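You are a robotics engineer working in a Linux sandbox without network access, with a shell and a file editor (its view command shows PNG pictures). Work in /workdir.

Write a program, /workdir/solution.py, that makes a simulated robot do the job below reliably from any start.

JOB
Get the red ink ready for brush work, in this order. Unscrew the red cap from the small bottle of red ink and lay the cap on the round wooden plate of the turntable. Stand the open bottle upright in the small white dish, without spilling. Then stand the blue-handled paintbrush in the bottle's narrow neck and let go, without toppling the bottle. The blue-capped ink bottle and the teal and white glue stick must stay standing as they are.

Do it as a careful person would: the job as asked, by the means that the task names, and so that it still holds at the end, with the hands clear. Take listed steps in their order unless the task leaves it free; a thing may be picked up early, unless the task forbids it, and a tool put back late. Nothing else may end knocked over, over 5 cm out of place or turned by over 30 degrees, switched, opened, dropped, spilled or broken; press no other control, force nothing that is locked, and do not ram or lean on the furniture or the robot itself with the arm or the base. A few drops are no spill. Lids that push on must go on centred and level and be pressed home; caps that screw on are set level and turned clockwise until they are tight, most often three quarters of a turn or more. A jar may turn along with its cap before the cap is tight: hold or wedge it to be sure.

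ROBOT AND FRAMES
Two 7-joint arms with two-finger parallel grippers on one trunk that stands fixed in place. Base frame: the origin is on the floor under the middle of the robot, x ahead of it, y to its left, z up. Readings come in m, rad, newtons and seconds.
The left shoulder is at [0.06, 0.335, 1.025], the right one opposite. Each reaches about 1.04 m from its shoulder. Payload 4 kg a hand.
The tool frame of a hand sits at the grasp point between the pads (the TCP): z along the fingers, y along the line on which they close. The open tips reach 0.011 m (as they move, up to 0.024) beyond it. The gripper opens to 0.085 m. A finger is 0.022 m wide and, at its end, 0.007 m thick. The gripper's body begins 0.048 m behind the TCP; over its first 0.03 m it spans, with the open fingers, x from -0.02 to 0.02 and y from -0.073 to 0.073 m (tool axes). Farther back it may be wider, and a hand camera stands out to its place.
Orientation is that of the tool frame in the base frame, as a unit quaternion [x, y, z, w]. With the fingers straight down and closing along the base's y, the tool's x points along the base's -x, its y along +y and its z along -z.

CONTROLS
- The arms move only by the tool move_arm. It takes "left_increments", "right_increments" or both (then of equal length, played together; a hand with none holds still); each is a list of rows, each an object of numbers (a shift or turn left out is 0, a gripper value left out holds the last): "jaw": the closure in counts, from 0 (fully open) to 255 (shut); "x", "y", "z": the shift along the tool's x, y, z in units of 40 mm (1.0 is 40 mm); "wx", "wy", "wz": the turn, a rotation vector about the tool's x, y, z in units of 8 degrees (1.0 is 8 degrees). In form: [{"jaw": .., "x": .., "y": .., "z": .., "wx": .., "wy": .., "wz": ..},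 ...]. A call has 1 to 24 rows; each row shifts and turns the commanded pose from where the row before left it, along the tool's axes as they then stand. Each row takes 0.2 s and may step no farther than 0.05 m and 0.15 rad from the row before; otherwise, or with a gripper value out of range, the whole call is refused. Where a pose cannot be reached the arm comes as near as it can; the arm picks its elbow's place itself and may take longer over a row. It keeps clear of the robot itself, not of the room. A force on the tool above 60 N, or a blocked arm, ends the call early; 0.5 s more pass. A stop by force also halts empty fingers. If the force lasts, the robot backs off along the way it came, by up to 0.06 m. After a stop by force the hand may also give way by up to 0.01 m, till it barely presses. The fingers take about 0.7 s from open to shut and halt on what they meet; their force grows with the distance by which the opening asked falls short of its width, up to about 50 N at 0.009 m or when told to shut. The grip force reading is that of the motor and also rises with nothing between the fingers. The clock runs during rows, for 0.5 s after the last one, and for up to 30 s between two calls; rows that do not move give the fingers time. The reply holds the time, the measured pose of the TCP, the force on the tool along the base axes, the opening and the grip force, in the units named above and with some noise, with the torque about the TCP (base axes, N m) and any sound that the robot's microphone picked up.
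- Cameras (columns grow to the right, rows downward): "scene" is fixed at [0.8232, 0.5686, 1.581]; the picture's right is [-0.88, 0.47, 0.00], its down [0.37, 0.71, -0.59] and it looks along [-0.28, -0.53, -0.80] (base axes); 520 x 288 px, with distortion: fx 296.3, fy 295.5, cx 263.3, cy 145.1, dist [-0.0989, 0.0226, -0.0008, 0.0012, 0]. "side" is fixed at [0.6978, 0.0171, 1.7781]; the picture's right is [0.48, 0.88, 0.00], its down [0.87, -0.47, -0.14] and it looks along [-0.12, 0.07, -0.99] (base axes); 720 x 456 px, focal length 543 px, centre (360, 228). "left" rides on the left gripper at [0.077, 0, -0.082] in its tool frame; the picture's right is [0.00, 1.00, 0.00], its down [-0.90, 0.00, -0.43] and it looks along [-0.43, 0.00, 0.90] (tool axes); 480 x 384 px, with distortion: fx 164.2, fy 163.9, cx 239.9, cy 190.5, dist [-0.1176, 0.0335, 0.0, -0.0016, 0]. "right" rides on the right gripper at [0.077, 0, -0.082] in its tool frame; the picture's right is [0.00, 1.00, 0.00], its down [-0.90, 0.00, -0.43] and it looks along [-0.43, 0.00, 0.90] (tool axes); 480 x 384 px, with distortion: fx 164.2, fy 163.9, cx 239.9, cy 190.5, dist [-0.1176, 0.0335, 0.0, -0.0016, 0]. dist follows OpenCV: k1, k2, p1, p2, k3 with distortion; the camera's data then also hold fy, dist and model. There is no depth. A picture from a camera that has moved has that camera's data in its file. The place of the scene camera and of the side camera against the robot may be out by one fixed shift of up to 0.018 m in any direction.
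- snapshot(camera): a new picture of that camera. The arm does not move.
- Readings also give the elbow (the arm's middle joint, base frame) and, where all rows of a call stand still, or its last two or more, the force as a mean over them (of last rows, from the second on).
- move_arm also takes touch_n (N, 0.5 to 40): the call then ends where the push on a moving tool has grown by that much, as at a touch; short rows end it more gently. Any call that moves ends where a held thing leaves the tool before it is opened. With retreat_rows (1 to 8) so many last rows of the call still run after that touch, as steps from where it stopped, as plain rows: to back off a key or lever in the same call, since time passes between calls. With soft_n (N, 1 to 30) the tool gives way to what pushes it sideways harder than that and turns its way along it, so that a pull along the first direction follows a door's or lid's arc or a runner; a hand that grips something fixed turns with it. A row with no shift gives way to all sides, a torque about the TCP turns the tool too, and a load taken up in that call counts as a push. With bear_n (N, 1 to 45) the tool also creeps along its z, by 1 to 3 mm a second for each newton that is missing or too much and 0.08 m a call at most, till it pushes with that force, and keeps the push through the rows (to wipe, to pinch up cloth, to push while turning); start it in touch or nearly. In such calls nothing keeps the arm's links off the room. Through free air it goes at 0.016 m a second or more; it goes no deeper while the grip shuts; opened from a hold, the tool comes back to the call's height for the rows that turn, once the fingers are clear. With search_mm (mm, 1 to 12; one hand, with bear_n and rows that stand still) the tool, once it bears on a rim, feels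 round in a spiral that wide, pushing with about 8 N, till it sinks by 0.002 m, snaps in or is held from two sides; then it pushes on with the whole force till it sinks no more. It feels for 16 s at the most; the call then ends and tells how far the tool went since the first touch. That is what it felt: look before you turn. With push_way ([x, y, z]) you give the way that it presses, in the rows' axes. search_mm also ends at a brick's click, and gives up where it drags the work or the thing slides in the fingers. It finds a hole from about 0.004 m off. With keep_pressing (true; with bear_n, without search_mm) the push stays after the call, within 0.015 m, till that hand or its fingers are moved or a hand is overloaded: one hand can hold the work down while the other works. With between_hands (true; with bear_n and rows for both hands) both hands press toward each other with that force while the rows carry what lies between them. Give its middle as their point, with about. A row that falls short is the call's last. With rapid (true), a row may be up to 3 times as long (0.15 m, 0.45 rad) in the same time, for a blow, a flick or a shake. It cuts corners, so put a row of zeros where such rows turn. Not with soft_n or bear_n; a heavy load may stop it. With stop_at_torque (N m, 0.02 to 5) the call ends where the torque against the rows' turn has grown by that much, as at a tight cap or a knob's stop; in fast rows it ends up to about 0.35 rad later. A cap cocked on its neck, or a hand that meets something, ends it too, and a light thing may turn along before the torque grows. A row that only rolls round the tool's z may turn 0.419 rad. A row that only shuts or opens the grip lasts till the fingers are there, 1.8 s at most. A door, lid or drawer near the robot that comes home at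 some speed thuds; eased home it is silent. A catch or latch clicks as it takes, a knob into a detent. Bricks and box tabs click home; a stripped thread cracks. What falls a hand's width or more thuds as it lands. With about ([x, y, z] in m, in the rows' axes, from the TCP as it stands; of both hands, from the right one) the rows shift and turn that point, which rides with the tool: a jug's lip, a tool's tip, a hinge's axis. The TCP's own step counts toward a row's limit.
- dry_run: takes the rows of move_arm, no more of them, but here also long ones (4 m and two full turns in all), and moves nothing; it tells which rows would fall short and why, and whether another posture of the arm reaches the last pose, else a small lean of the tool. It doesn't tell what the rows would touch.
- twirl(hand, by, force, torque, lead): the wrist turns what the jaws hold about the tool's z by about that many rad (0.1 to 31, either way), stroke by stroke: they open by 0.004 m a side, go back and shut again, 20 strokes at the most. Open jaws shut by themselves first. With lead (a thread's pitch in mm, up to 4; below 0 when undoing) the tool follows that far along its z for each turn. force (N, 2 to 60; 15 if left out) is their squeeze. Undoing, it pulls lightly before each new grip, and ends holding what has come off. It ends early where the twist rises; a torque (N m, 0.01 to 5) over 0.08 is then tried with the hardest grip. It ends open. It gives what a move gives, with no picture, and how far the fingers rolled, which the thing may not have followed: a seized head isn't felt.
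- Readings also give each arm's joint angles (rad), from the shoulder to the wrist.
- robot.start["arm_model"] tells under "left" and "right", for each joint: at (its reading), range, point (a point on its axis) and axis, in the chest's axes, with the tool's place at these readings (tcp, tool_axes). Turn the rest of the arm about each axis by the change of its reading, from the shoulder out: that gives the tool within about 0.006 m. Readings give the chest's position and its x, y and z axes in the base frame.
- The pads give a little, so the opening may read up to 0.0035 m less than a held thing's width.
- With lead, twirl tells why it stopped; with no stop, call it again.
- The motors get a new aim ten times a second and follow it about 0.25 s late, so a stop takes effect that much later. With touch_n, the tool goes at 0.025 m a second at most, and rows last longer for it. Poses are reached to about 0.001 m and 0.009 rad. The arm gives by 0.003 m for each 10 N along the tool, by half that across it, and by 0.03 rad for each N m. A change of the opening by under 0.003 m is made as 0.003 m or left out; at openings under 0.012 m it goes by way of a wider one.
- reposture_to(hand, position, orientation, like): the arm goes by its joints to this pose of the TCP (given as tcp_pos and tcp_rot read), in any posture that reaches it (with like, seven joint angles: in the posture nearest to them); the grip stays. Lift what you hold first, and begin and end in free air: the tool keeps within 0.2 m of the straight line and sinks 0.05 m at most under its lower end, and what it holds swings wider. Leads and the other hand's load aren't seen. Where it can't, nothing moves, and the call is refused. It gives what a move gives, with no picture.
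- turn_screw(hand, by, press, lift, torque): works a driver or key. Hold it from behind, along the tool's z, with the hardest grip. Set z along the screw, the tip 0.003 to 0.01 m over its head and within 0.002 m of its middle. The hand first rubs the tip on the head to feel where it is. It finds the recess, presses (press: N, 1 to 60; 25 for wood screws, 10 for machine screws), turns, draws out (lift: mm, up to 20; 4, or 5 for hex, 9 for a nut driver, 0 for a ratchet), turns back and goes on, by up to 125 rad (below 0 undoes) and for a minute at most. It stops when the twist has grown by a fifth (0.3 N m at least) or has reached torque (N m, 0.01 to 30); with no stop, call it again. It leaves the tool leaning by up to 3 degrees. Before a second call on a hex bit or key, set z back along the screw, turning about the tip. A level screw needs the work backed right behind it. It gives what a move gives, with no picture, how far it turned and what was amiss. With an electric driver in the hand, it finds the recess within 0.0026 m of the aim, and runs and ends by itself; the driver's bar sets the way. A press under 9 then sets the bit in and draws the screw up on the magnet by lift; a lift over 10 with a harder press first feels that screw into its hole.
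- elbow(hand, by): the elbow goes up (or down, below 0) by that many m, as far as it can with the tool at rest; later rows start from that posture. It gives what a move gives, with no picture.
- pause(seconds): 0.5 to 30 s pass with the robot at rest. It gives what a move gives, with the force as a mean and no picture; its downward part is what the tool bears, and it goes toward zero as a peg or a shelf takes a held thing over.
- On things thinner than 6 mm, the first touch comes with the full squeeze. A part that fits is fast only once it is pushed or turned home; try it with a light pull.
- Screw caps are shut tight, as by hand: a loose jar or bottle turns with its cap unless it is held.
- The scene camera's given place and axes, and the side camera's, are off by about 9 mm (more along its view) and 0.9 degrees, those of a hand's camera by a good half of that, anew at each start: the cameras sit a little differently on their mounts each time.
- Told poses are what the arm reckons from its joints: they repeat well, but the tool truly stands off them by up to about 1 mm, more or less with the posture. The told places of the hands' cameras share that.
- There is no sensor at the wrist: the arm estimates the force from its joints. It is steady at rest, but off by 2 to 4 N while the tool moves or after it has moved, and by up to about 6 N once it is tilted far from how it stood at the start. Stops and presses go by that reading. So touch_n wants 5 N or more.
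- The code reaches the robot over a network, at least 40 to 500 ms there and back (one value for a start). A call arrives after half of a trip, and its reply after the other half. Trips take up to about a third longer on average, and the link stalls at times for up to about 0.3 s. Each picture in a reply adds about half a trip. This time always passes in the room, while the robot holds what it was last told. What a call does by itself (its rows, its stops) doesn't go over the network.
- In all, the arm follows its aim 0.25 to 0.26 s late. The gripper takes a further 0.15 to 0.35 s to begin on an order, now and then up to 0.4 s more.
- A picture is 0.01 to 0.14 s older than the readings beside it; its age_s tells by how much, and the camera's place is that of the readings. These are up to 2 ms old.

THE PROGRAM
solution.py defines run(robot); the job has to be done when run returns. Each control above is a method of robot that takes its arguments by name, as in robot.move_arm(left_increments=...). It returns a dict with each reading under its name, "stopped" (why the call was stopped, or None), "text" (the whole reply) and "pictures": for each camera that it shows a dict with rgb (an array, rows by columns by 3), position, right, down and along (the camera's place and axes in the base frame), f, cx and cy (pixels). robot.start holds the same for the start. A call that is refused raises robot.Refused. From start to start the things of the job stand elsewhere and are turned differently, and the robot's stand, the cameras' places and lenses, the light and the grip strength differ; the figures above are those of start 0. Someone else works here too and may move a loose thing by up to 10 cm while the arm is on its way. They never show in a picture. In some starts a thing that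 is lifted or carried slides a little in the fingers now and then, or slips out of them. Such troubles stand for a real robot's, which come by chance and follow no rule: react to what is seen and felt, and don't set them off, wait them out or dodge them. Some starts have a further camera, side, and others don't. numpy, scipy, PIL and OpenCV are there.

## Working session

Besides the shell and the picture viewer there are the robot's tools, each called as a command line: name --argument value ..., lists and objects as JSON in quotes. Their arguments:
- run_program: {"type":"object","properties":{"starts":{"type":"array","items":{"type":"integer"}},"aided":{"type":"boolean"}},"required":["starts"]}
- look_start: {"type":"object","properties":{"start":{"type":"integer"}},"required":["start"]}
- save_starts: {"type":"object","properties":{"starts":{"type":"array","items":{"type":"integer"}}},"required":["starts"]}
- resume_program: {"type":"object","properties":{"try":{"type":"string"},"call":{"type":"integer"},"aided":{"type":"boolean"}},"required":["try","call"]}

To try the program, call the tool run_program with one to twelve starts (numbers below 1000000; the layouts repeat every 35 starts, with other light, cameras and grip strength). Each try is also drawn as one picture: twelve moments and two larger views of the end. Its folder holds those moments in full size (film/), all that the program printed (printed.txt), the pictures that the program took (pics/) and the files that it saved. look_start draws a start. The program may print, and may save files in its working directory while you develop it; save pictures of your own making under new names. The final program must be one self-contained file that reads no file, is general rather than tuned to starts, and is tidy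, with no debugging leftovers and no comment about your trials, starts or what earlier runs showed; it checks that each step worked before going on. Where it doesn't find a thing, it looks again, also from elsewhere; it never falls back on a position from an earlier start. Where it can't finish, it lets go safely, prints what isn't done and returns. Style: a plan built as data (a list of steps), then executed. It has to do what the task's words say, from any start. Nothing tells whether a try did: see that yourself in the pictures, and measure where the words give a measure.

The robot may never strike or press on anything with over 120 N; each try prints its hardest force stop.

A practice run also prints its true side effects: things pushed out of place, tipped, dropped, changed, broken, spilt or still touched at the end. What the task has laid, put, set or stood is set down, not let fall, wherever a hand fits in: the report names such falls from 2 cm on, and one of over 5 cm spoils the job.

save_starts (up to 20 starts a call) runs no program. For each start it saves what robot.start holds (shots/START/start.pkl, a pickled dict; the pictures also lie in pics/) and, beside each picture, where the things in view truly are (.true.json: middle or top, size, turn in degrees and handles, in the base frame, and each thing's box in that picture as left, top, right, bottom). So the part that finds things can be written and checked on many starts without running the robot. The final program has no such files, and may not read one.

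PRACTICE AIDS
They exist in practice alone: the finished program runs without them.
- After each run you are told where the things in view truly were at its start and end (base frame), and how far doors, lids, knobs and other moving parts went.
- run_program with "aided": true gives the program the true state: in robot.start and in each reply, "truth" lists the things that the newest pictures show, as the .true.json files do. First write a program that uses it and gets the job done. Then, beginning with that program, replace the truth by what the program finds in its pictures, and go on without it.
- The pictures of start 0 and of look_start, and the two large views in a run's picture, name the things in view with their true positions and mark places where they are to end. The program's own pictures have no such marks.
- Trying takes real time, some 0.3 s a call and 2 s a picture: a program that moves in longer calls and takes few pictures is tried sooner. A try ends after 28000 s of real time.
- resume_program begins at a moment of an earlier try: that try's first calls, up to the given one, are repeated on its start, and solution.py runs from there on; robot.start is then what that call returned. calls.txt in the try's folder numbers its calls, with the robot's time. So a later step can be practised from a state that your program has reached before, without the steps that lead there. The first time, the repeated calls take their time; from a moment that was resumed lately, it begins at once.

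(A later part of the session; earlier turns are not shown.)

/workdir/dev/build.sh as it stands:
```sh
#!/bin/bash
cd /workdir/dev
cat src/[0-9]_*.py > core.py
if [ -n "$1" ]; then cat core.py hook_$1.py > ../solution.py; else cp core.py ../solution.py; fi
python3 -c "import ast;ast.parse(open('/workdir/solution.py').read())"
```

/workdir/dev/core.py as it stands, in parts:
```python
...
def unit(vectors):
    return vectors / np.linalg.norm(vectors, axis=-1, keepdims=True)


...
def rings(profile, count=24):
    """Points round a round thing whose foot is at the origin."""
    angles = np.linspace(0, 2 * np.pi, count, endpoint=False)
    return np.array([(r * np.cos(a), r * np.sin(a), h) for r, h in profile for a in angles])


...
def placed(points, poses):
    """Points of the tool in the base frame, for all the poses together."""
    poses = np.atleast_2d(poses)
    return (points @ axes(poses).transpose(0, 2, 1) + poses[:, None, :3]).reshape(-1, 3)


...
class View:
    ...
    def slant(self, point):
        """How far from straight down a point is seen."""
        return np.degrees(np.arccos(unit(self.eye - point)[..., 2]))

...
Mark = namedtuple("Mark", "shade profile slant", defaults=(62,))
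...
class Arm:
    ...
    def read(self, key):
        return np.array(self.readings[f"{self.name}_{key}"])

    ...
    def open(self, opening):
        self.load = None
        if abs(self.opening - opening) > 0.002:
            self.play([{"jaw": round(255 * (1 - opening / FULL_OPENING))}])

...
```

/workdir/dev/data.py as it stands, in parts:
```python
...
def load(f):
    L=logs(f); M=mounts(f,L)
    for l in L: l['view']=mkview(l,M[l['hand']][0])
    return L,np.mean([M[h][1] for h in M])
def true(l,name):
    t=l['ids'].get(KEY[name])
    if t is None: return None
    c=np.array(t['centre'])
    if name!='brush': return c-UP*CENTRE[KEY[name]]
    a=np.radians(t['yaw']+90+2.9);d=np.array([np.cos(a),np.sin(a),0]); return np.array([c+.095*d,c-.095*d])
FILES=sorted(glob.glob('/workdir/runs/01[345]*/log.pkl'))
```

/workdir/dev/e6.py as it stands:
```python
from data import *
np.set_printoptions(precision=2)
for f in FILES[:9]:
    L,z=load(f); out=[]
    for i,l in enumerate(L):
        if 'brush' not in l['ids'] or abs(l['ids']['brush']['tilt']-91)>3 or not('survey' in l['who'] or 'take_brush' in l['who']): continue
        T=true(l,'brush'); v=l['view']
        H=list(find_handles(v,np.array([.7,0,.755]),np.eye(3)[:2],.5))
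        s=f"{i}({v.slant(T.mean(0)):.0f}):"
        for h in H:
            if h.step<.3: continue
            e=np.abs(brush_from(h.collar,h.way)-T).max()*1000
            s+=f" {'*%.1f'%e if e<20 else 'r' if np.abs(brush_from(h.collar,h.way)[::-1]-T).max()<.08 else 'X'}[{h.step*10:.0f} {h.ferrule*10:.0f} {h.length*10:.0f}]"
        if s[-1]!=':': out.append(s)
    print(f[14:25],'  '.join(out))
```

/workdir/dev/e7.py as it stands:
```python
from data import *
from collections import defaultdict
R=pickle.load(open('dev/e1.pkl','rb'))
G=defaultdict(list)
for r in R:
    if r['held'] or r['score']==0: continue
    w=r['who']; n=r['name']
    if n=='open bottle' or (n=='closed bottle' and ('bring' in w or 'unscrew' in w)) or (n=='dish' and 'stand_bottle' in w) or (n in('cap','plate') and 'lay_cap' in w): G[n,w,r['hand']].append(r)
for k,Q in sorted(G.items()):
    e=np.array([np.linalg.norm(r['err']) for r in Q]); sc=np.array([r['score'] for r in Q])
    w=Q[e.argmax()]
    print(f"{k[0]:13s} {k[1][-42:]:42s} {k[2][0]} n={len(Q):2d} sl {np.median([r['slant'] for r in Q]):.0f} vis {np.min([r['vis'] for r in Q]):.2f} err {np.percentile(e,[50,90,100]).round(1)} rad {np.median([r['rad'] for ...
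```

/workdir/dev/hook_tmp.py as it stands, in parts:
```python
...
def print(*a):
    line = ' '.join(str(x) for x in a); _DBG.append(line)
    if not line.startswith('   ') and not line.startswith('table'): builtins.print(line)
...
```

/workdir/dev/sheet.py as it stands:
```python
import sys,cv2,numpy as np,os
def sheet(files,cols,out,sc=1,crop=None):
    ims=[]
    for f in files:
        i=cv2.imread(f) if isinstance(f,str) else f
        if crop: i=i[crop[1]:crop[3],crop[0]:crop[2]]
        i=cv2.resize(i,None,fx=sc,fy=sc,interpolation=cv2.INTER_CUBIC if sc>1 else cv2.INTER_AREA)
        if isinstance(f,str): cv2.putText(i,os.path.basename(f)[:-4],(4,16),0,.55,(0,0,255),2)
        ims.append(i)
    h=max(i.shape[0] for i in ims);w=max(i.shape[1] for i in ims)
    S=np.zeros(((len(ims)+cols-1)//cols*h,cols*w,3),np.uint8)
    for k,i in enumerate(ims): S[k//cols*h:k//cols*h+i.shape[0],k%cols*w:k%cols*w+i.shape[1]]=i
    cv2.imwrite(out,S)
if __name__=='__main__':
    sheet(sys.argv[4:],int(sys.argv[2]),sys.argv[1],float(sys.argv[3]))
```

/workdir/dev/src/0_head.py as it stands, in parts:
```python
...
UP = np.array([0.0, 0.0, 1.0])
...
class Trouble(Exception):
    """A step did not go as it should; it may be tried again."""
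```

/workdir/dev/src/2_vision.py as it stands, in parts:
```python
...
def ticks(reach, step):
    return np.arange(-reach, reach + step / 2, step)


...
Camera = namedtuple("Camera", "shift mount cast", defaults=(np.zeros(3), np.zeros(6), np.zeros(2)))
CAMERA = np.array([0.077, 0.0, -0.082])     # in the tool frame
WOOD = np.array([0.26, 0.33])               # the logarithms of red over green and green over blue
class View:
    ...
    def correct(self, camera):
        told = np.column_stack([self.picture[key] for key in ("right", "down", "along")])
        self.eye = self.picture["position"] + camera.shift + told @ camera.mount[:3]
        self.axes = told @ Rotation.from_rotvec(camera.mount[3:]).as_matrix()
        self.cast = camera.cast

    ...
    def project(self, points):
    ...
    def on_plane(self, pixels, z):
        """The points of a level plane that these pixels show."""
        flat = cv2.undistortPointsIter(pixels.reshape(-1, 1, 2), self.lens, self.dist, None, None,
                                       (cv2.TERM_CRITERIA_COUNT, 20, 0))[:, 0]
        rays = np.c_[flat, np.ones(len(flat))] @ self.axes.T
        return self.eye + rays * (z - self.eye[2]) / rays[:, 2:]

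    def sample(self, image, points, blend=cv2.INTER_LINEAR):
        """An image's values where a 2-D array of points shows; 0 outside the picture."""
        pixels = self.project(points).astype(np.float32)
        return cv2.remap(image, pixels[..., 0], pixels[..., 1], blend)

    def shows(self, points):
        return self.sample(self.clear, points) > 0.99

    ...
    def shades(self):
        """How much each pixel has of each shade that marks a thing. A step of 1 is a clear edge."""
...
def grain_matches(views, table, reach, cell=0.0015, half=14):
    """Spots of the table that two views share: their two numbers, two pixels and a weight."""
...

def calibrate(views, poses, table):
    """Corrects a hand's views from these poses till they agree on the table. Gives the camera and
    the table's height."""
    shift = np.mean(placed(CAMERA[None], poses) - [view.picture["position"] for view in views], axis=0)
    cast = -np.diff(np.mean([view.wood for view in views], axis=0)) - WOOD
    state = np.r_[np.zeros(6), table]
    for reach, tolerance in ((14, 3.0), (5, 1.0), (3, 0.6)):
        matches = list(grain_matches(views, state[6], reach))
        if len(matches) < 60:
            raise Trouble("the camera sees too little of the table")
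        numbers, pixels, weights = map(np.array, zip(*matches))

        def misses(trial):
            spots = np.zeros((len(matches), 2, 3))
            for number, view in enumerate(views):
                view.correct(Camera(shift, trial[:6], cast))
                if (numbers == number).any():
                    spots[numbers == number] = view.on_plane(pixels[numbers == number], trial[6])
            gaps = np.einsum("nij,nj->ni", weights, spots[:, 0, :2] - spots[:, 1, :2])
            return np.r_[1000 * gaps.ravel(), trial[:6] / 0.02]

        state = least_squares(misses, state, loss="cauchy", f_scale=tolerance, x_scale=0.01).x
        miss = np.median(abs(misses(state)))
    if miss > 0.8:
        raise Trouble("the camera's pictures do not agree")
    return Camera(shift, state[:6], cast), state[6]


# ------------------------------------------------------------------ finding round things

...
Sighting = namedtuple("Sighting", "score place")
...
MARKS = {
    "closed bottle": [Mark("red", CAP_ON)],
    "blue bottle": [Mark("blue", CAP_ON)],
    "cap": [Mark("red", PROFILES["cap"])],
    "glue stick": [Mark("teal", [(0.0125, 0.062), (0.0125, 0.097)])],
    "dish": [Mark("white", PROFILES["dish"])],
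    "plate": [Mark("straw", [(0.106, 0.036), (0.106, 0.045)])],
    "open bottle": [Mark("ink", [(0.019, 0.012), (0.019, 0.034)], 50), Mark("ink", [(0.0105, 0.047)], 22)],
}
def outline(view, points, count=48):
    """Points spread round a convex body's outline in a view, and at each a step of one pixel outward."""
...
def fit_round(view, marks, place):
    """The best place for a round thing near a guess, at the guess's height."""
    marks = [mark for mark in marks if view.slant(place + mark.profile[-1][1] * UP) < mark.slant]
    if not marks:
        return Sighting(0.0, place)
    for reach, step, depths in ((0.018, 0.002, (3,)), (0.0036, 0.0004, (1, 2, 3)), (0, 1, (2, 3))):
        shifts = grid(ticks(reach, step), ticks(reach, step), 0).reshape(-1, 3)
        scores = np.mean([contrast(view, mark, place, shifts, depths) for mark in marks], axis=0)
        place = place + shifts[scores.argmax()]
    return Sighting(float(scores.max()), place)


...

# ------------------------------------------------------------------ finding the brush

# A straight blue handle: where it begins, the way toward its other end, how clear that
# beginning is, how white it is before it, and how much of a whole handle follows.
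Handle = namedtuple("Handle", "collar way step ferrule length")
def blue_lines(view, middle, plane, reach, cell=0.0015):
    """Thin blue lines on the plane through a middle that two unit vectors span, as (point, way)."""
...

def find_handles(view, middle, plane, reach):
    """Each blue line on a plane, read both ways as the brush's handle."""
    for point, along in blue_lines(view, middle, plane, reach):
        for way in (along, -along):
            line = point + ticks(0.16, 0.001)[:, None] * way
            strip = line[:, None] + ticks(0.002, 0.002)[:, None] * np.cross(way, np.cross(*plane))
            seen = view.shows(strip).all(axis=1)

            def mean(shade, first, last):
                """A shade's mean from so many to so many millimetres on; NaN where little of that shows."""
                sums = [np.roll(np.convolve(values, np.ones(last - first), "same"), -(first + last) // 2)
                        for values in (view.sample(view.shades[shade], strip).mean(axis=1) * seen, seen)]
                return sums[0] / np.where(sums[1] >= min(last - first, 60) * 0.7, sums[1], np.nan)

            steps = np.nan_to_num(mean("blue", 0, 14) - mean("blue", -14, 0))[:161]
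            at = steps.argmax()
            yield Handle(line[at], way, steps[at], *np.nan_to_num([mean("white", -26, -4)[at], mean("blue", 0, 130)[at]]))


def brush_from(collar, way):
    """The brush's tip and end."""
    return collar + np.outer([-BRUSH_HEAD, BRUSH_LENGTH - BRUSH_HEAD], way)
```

View /workdir/dev/s1.png

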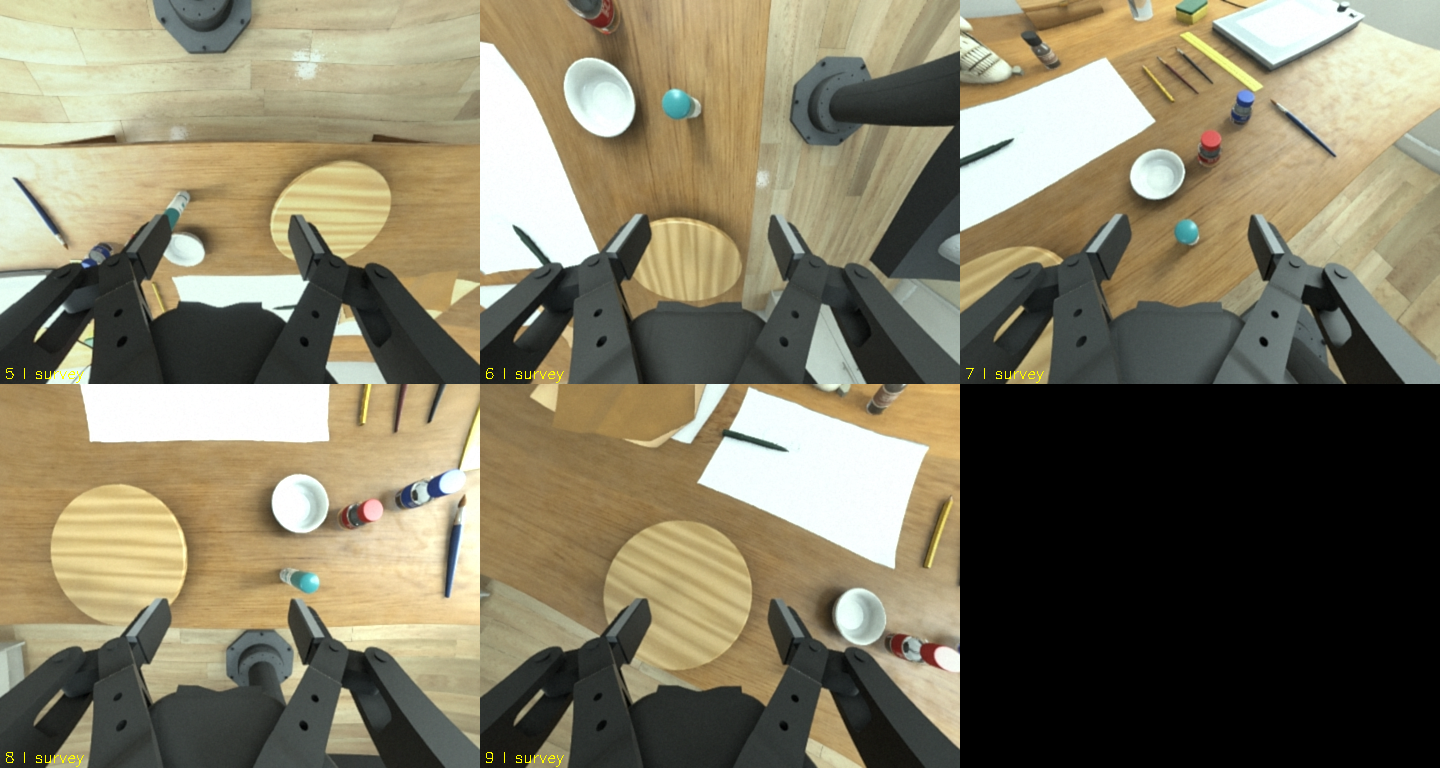

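```bash
cd /workdir/dev && python3 - <<'E'
v=open('src/2_vision.py').read()
a=v.index('def calibrate'); b=v.index('# ------------------------------------------------------------------ finding round things')
v=v[:a]+'''def align(views, camera, table):
    """Adjusts a camera's mount and the table's height till the views agree on the table.
    Gives the number of spots that then agree, the camera and the height."""
    def apply(state):
        for view in views:
            view.correct(camera._replace(mount=state[:6]))

    def misses(state):
        apply(state)
        spots = np.zeros((len(numbers), 2, 3))
        for number in np.unique(numbers):
            spots[numbers == number] = views[number].on_plane(pixels[numbers == number], state[6])
        gaps = np.einsum("nij,nj->ni", weights, spots[:, 0, :2] - spots[:, 1, :2])
        return np.r_[1000 * gaps.ravel(), state[:6] / 0.02]

    best = np.r_[camera.mount, table]
    for reach, tolerance in ((14, 3.0), (5, 1.0), (3, 0.6)):
        apply(best)
        matches = list(grain_matches(views, best[6], reach))
        if not matches:
            return 0, camera, table
        numbers, pixels, weights = map(np.array, zip(*matches))
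        best = least_squares(misses, best, loss="cauchy", f_scale=tolerance, x_scale=0.01).x
    agreeing = abs(misses(best)[:-6]).reshape(-1, 2).max(axis=1) < 1
    return agreeing.sum(), camera._replace(mount=best[:6]), best[6]


def calibrate(views, poses, table):
    """Corrects a hand's views from these poses, and gives the camera and the table's height.
    Of the level planes near that height, the table is the one of which they share the most."""
    shift = np.mean(placed(CAMERA[None], poses) - [view.picture["position"] for view in views], axis=0)
    cast = -np.diff(np.mean([view.wood for view in views], axis=0)) - WOOD
    fits = [align(views, Camera(shift, np.zeros(6), cast), table + lower) for lower in (0, -0.025, -0.05)]
    agreeing, camera, table = max(fits, key=lambda fit: fit[0])
    if agreeing < 120:
        raise Trouble("a hand's pictures do not agree on the table")
    for view in views:
        view.correct(camera)
    return camera, table


'''+v[b:]
v=v.replace('[(0.019, 0.012), (0.019, 0.034)], 50)','[(0.019, 0.007), (0.019, 0.032)], 48)')
v=v.replace("[(0.106, 0.036), (0.106, 0.045)]","[(0.106, 0.031), (0.106, 0.042)]")
v=v.replace('''        place = place + shifts[scores.argmax()]
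    return Sighting(float(scores.max()), place)''','''        place = place + shifts[(scores - 12 * np.linalg.norm(shifts, axis=1)).argmax()]
    return Sighting(float(scores.max()), place)''')
v=v.replace('''

# ------------------------------------------------------------------ finding the brush''','''

def mark_height(name):
    return np.mean([height for _, height in MARKS[name][0].profile])


def meeting_point(eyes, points):
    """Where most of the lines of sight from these eyes through these points meet."""
    ways, start = unit(points - eyes), np.median(points, axis=0)

    def misses(point):
        return np.r_[np.cross(ways, point - eyes).ravel(), 0.1 * (point[2] - start[2])]

    return least_squares(misses, start, loss="cauchy", f_scale=0.002, x_scale=0.01).x


# ------------------------------------------------------------------ finding the brush''')
a=v.index('def find_handles'); b=v.index('def brush_from')
v=v[:a]+'''def running_mean(values, seen, first, last):
    """At each sample, the mean of those from so many to so many further on; NaN where few are seen."""
    total, count = (np.roll(np.convolve(row, np.ones(last - first), "same"), -(first + last) // 2)
                    for row in (values * seen, seen))
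    return total / np.where(count >= 0.7 * min(last - first, 50), count, np.nan)


def find_handles(view, middle, plane, reach):
    """Each blue line on a plane, read both ways as the brush's handle."""
    for point, along in blue_lines(view, middle, plane, reach):
        sideways = np.outer([-0.01, -0.002, 0, 0.002, 0.01], np.cross(along, np.cross(*plane)))
        for way in (along, -along):
            line = point + np.outer(ticks(0.16, 0.001), way)
            strip = line[:, None] + sideways
            seen = view.shows(strip[:, 1:4]).all(axis=1)
            blue = view.sample(view.shades["blue"], strip[:, 1:4]).mean(axis=1)
            white = view.sample(view.shades["white"], strip) @ [-1 / 2, 1 / 3, 1 / 3, 1 / 3, -1 / 2]
            step, ferrule, length = np.nan_to_num([
                running_mean(blue, seen, 0, 14) - running_mean(blue, seen, -14, 0),
                running_mean(white, seen, -26, -4), running_mean(blue, seen, 0, 130)])
            at = step[:161].argmax()
            yield Handle(line[at], way, step[at], ferrule[at], length[at])


'''+v[b:]
open('src/2_vision.py','w').write(v)
E
./build.sh aided; cd ..; rm runs/*/mount.pkl; time python3 dev/e1.py | grep -v "blue\|glue\|55-65\|65-90"; python3 dev/e7.py | grep open; python3 dev/e6.py | sed 's/ X\[[0-9-]* [0-9-]* [0-4]\]//g'
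```

```text
closed bottle  0-20 n= 71 err 50/90/max [1.2 1.7 2.4] radial -0.2 score min/10/50 [0.67 0.79 0.94]
closed bottle  20-40 n= 89 err 50/90/max [1.5 3.  4.2] radial -0.7 score min/10/50 [0.76 0.93 0.98]
closed bottle  40-55 n= 50 err 50/90/max [1.8 3.7 5.1] radial -1.4 score min/10/50 [0.8  0.94 0.99]
cap            0-20 n=  2 err 50/90/max [1.1 1.2 1.2] radial -0.2 score min/10/50 [1. 1. 1.]
cap            20-40 n= 25 err 50/90/max [1.2 2.3 3.5] radial 0.9 score min/10/50 [1. 1. 1.]
cap            40-55 n= 11 err 50/90/max [1.  1.9 2. ] radial 0.4 score min/10/50 [1. 1. 1.]
dish           0-20 n= 52 err 50/90/max [1.  2.1 3.7] radial -0.6 score min/10/50 [0.93 0.95 1.  ]
dish           20-40 n=145 err 50/90/max [1.5 2.6 5.8] radial -1.0 score min/10/50 [0.77 0.88 0.99]
dish           40-55 n= 57 err 50/90/max [1.9 4.8 8.6] radial -1.1 score min/10/50 [0.43 0.7  0.99]
plate          0-20 n=  3 err 50/90/max [3.4 6.3 7.1] radial -2.3 score min/10/50 [0.69 0.7  0.73]
plate          20-40 n= 54 err 50/90/max [4.9 7.4 8.4] radial -4.2 score min/10/50 [0.56 0.63 0.72]
plate          40-55 n= 21 err 50/90/max [3.2 7.6 9.1] radial -2.0 score min/10/50 [0.79 0.8  0.87]
open bottle    0-20 n= 59 err 50/90/max [ 1.4  3.9 14.8] radial 1.1 score min/10/50 [0.57 0.69 0.79]
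open bottle    20-40 n= 72 err 50/90/max [ 1.7  3.4 15.8] radial -0.7 score min/10/50 [0.34 0.67 0.83]
open bottle    40-55 n=  4 err 50/90/max [8.6 8.6 8.6] radial 6.6 score min/10/50 [0. 0. 0.]
open bottle   stand_brush                                l n=30 sl 32 vis 1.00 err [1.3 2.4 3.1] rad 0.2 sc [0.52 0.76] 014_start5/:30
open bottle   stays<close_in<take<stand_bottle           l n=31 sl 7 vis 1.00 err [1.2 2.1 2.6] rad 0.7 sc [0.57 0.79] 014_start7/:21
open bottle   stays<set_down<stand_bottle                l n=14 sl 10 vis 1.00 err [1.4 1.8 2.1] rad 1.0 sc [0.83 0.95] 014_start7/:24
open bottle   stays<stand_brush                          r n=14 sl 34 vis 0.85 err [ 2.   3.4 11.6] rad -1.1 sc [0.72 0.84] 014_start13:24
open bottle   take<stand_bottle                          l n=15 sl 16 vis 0.69 err [3.5 5.4 9.2] rad 3.3 sc [0.55 0.72] 014_start7/:22
open bottle   watch<seek<close_in<take<stand_bottle      l n= 1 sl 22 vis 1.00 err [3.1 3.1 3.1] rad -0.7 sc [0.78 0.78] 014_start12:24
open bottle   watch<stand_brush                          l n=14 sl 32 vis 1.00 err [ 2.6  3.7 15.8] rad -0.5 sc [0.34 0.94] 014_start13:23
open bottle   watch<withdraw                             l n=12 sl 28 vis 1.00 err [ 2.   3.7 14.8] rad -1.4 sc [0.73 0.87] 014_start13:27
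013_start26 0(39): r[8 1 9]  1(45): *3.4[9 3 9] r[6 0 9]  3(30): *1.5[9 7 10]  4(10): *3.3[9 9 10]  5(60): *6.9[9 4 10]  7(54): *3.6[9 1 9] r[6 0 9]  8(58): *4.8[9 5 10] r[9 0 10]  25(18): *2.6[9 10 10] r[3 0 10]  26(13): *2.6[10 10 9]
013_start4/ 0(39): *1.4[8 0 9] r[5 1 9]  1(40): r[4 1 8]  2(37):  3(21): *2.3[9 8 10]  4(4): *2.2[9 9 10]  5(59): *5.2[9 6 10] r[7 0 9]  7(50): *5.7[9 3 8] r[4 1 8]  8(55): *5.3[9 0 10] r[9 0 10]  25(18): *1.7[9 10 10]  26(14): *1.7[10 10 10]
014_start10 0(29): *4.6[9 10 10] r[7 0 9] X[9 0 7]  1(31): *2.3[9 7 10] r[8 0 10]  3(14): *1.8[9 10 10]  5(55): *6.0[9 4 10] r[8 1 10]  7(45): *2.4[9 3 9] r[6 0 9]  8(52): *3.9[9 2 10] r[8 0 10]
014_start11 0(27): *0.6[9 10 10] r[7 0 9]  1(38): *3.6[8 3 9]  5(58): *6.9[9 3 10]  7(51): *4.3[9 3 10] r[7 0 10]  8(56): *4.8[9 3 10] r[9 0 10]  25(8): *1.6[9 10 10]  26(4): *1.6[9 10 9]
014_start12 0(34): *2.2[9 10 9] r[6 1 9] X[8 0 5]  1(38): *3.0[7 0 8] r[4 4 8]  3(22): *3.7[9 8 10]  4(9): *5.5[9 10 10]  5(58): *5.3[9 3 10] r[9 0 10]  7(50): *3.4[9 1 9] r[6 0 9]  8(55): *4.6[9 1 10] r[9 0 10]  9(62):  30(17): *2.2[9 10 10]  31(13): *2.0[9 10 10]
014_start13 0(21): *1.3[9 10 10] r[8 0 10]  1(30): *1.6[9 3 10]  3(19): *3.0[9 10 10]  5(56): *4.8[9 3 10]  7(47): *5.5[9 5 9] r[7 0 9]  8(54): *6.3[9 4 10]  21(19): *1.4[9 10 10]  22(15): *1.1[9 10 10]
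014_start14 0(37): r[7 2 9]  1(44): X[9 0 5] X[9 -0 7]  2(43): X[9 -0 10]  3(30): *4.0[9 6 10]  4(11): *3.6[9 10 10]  5(62): *11.1[9 4 10]  7(54): *3.5[8 2 9] r[4 0 9]  8(59):  25(18): *0.7[9 10 10]  26(15): *0.6[9 10 10]
014_start2/ 0(35): *1.3[9 10 10] r[7 1 9]  1(40): *1.5[9 3 9] r[5 0 9]  3(22): *2.6[9 8 10]  4(11): *3.7[9 9 10]  5(60): *6.0[9 3 10]  7(51): *2.1[9 2 10] r[8 0 10]  8(56): *3.7[9 1 10] r[9 0 10]  25(18): *2.8[9 10 10] r[9 0 10]  26(13): *2.9[9 10 10]
014_start3/ 0(34): *1.9[9 10 10] r[7 0 9]  1(39): *1.8[9 4 9] r[7 0 9]  3(22): *2.7[9 9 10]  4(10): *3.1[9 9 10]  5(59): *6.3[9 3 10] X[9 0 6] X[8 2 8]  7(50): *4.1[9 2 9] r[4 1 9]  8(55): *4.8[9 0 10] r[9 0 10]  29(17): *0.9[9 10 10] r[6 0 10]  30(12): *1.0[9 10 10]
real	3m47.493s
user	4m8.109s
sys	0m4.119s
```

```bash
cd /workdir && cat > dev/c4.py <<'E'
from data import *
from sheet import sheet
def crop(l,name,places,size=.06,shade=None):
    v=l['view'];c=true(l,name); c=(c if c.ndim==1 else c.mean(0))+.025*UP;p=v.project(c)
    s=164*size/np.linalg.norm(c-v.eye);A=np.array([[150/s,0,150-p[0]*150/s],[0,150/s,150-p[1]*150/s]])
    src=v.rgb[...,::-1] if shade is None else np.dstack([np.clip(v.shades[shade]*50+100,0,255).astype(np.uint8)]*3)
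    im=cv2.warpAffine(src,A,(300,300),flags=cv2.INTER_CUBIC)
    m=cv2.warpAffine(v.clear,A,(300,300)); im[m<.5,0]=120
    for pl,col in zip(places,((0,255,0),(0,0,255))):
        for mk in MARKS[name]:
            for q in v.project(outline(v,pl+rings(mk.profile,48))[0]): cv2.circle(im,tuple(np.round(A@[*q,1]).astype(int)),1,col,-1)
    return im
if __name__=='__main__':
    ims=[]
    for k,i in eval(sys.argv[2]):
        L,z=load([f for f in FILES if k+'/' in f][0]); l=L[i]; n=sys.argv[1]; t=true(l,n)
        s=fit_round(l['view'],MARKS[n],t+[.007,-.005,0]); print(k,i,s,t)
        ims+=[crop(l,n,[t,s.place]),crop(l,n,[t,s.place],shade=MARKS[n][0].shade)]
    sheet(ims,6,'dev/s1.png')
E
python3 dev/c4.py "open bottle" "[('start13',23),('start13',24),('start13',27),('start7',22),('start7',21),('start5',30)]"
```

```text
start13 23 Sighting(score=0.34445745746294654, place=array([0.5474, 0.0536, 0.757 ])) [0.532 0.057 0.757]
start13 24 Sighting(score=0.833660364151001, place=array([0.5418, 0.0632, 0.757 ])) [0.532 0.057 0.757]
start13 27 Sighting(score=0.7272573510805765, place=array([0.525, 0.07 , 0.757])) [0.532 0.057 0.757]
start7 22 Sighting(score=0.6099147399266561, place=array([0.661 , 0.0058, 0.75  ])) [0.67  0.004 0.75 ]
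start7 21 Sighting(score=0.5730743507544199, place=array([0.6678, 0.0064, 0.75  ])) [0.67  0.005 0.75 ]
start5 30 Sighting(score=0.8192364772160848, place=array([0.7824, 0.047 , 0.757 ])) [0.783 0.044 0.757]
```

View /workdir/dev/s1.png

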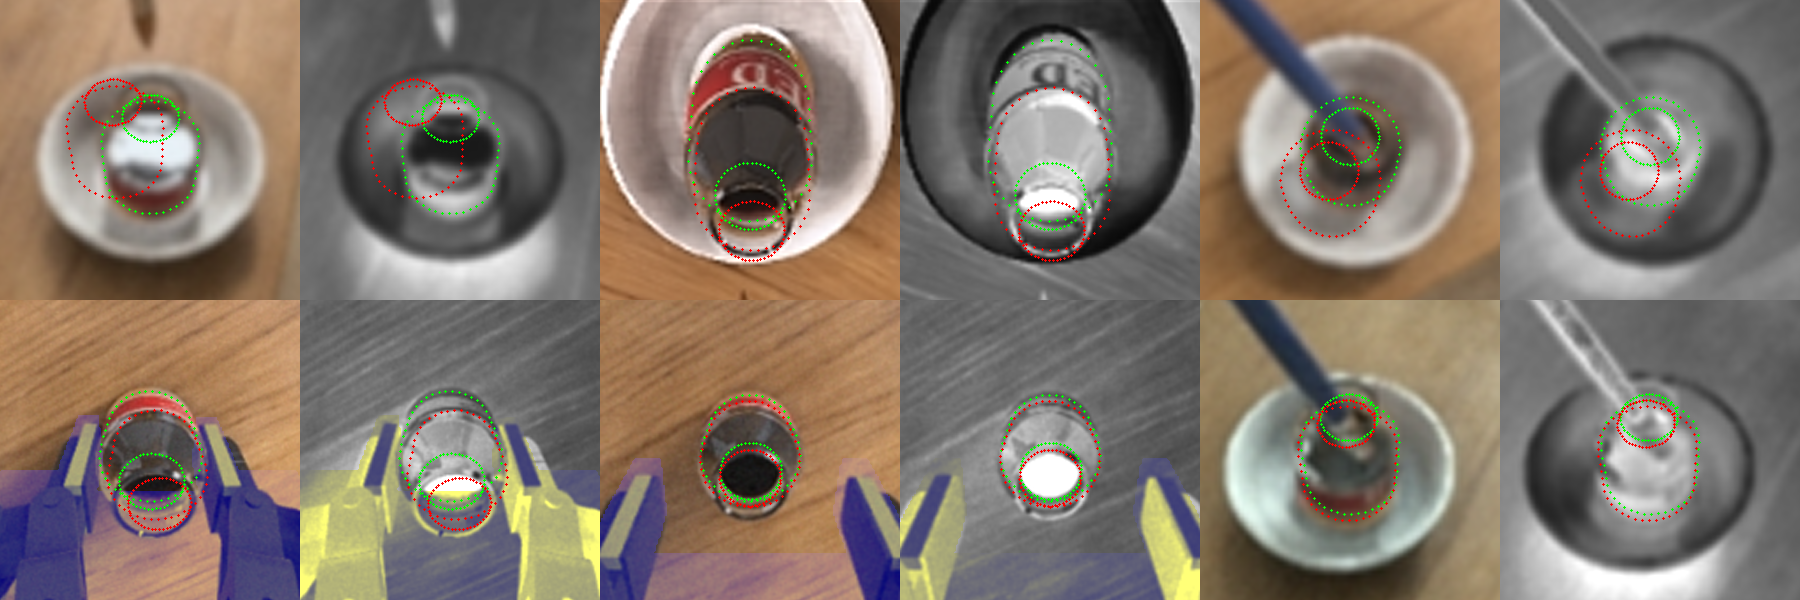

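```bash
cd /workdir && cat > dev/e9.py <<'E'
from data import *
import core
from collections import defaultdict
D=[]
for f in FILES:
    L,z=load(f)
    for i,l in enumerate(L):
        if 'open bottle' in l['things'] and 'red' in l['ids'] and any(k in l['who'] for k in('stand_bottle','stand_brush','withdraw')) and 'take_brush' not in l['who'] and not l['who'].startswith('take') and not(l['load'] and l['load'][0]=='open bottle'):
            t=true(l,'open bottle'); v=l['view']
            if v.slant(t)<50 and v.shows((t+.03*UP)[None,None]).all(): v.shades; D.append((f,i,l['who'],v,t-.0013*UP,v.shades['ink'].copy()))
B=lambda a,b,s=48:Mark('ink',[(.019,a),(.019,b)],s)
for red,marks in((0,MARKS['open bottle']),(.7,MARKS['open bottle']),(1.2,MARKS['open bottle']),(.7,[B(.01,.033),Mark('ink',[(.0105,.047)],18)]),(.7,[B(.012,.034),Mark('ink',[(.0105,.048)],18)]),(1.2,[B(.012,.034),Mark('ink',[(.0105,.048)],15)])):
    E=[]
    for f,i,w,v,t,ink in D:
        v.shades['ink']=ink+red*v.shades['red']
        s=fit_round(v,marks,t+[.007,-.005,0]); d=t-v.eye
        E.append((v.slant(t+.04*UP),np.linalg.norm(s.place-t)*1000,s.score,(s.place-t)[:2]@unit(d[:2])*1000))
    E=np.array(E); print(red,[m.profile for m in marks])
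    for lo,hi in((0,14),(14,25),(25,50)):
        Q=E[(E[:,0]>=lo)&(E[:,0]<hi)]; print('   ',lo,hi,len(Q),'err',np.percentile(Q[:,1],[50,90]).round(1),np.sort(Q[:,1])[-3:].round(1),'rad %.1f'%np.median(Q[:,3]),'score',np.sort(Q[:,2])[:3].round(2))
E
python3 dev/e9.py
```

```text
0 [[(0.019, 0.007), (0.019, 0.032)], [(0.0105, 0.047)]]
    0 14 41 err [1.5 2.3] [ 2.4  2.5 14.8] rad 1.1 score [0.71 0.73 0.73]
    14 25 10 err [1.6 3.2] [2.3 3.2 3.5] rad 0.6 score [0.57 0.69 0.71]
    25 50 65 err [1.7 3.2] [ 3.5  4.3 17.3] rad 0.1 score [0.35 0.5  0.5 ]
0.7 [[(0.019, 0.007), (0.019, 0.032)], [(0.0105, 0.047)]]
    0 14 41 err [1.5 2.3] [ 2.4  2.5 13.9] rad 1.1 score [0.7  0.71 0.73]
    14 25 10 err [1.5 2. ] [1.7 2.  2.5] rad 0.3 score [0.57 0.7  0.7 ]
    25 50 65 err [1.7 3.2] [ 4.3  4.5 17.3] rad 0.3 score [0.36 0.51 0.52]
1.2 [[(0.019, 0.007), (0.019, 0.032)], [(0.0105, 0.047)]]
    0 14 41 err [1.5 2.3] [ 2.4  2.5 13.7] rad 1.1 score [0.7  0.7  0.72]
    14 25 10 err [1.5 2. ] [1.7 2.  2.3] rad -0.2 score [0.62 0.69 0.71]
    25 50 65 err [1.8 3.4] [4.5 4.5 5.3] rad 0.3 score [0.39 0.53 0.54]
0.7 [[(0.019, 0.01), (0.019, 0.033)], [(0.0105, 0.047)]]
    0 14 41 err [1.4 2.2] [ 2.4  2.5 13.9] rad 1.0 score [0.7  0.71 0.73]
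    14 25 10 err [1.8 2. ] [2.  2.  2.6] rad -0.2 score [0.56 0.71 0.73]
    25 50 65 err [1.5 3.1] [ 3.8  4.  15.8] rad -0.9 score [0.33 0.48 0.49]
0.7 [[(0.019, 0.012), (0.019, 0.034)], [(0.0105, 0.048)]]
    0 14 41 err [1.4 2.1] [ 2.3  2.3 13.8] rad 0.8 score [0.7  0.71 0.72]
    14 25 10 err [1.7 2.8] [2.  2.8 3.2] rad -0.6 score [0.55 0.71 0.72]
    25 50 65 err [2.3 4. ] [ 4.3  4.4 15.3] rad -1.6 score [0.33 0.46 0.47]
1.2 [[(0.019, 0.012), (0.019, 0.034)], [(0.0105, 0.048)]]
    0 14 41 err [1.4 2.1] [2.1 2.3 2.3] rad 0.8 score [0.71 0.72 0.74]
    14 25 10 err [1.9 2.6] [2.3 2.6 2.8] rad -1.5 score [0.65 0.71 0.71]
    25 50 65 err [2.3 3.9] [ 4.8  4.9 15.3] rad -1.8 score [0.33 0.47 0.47]
```

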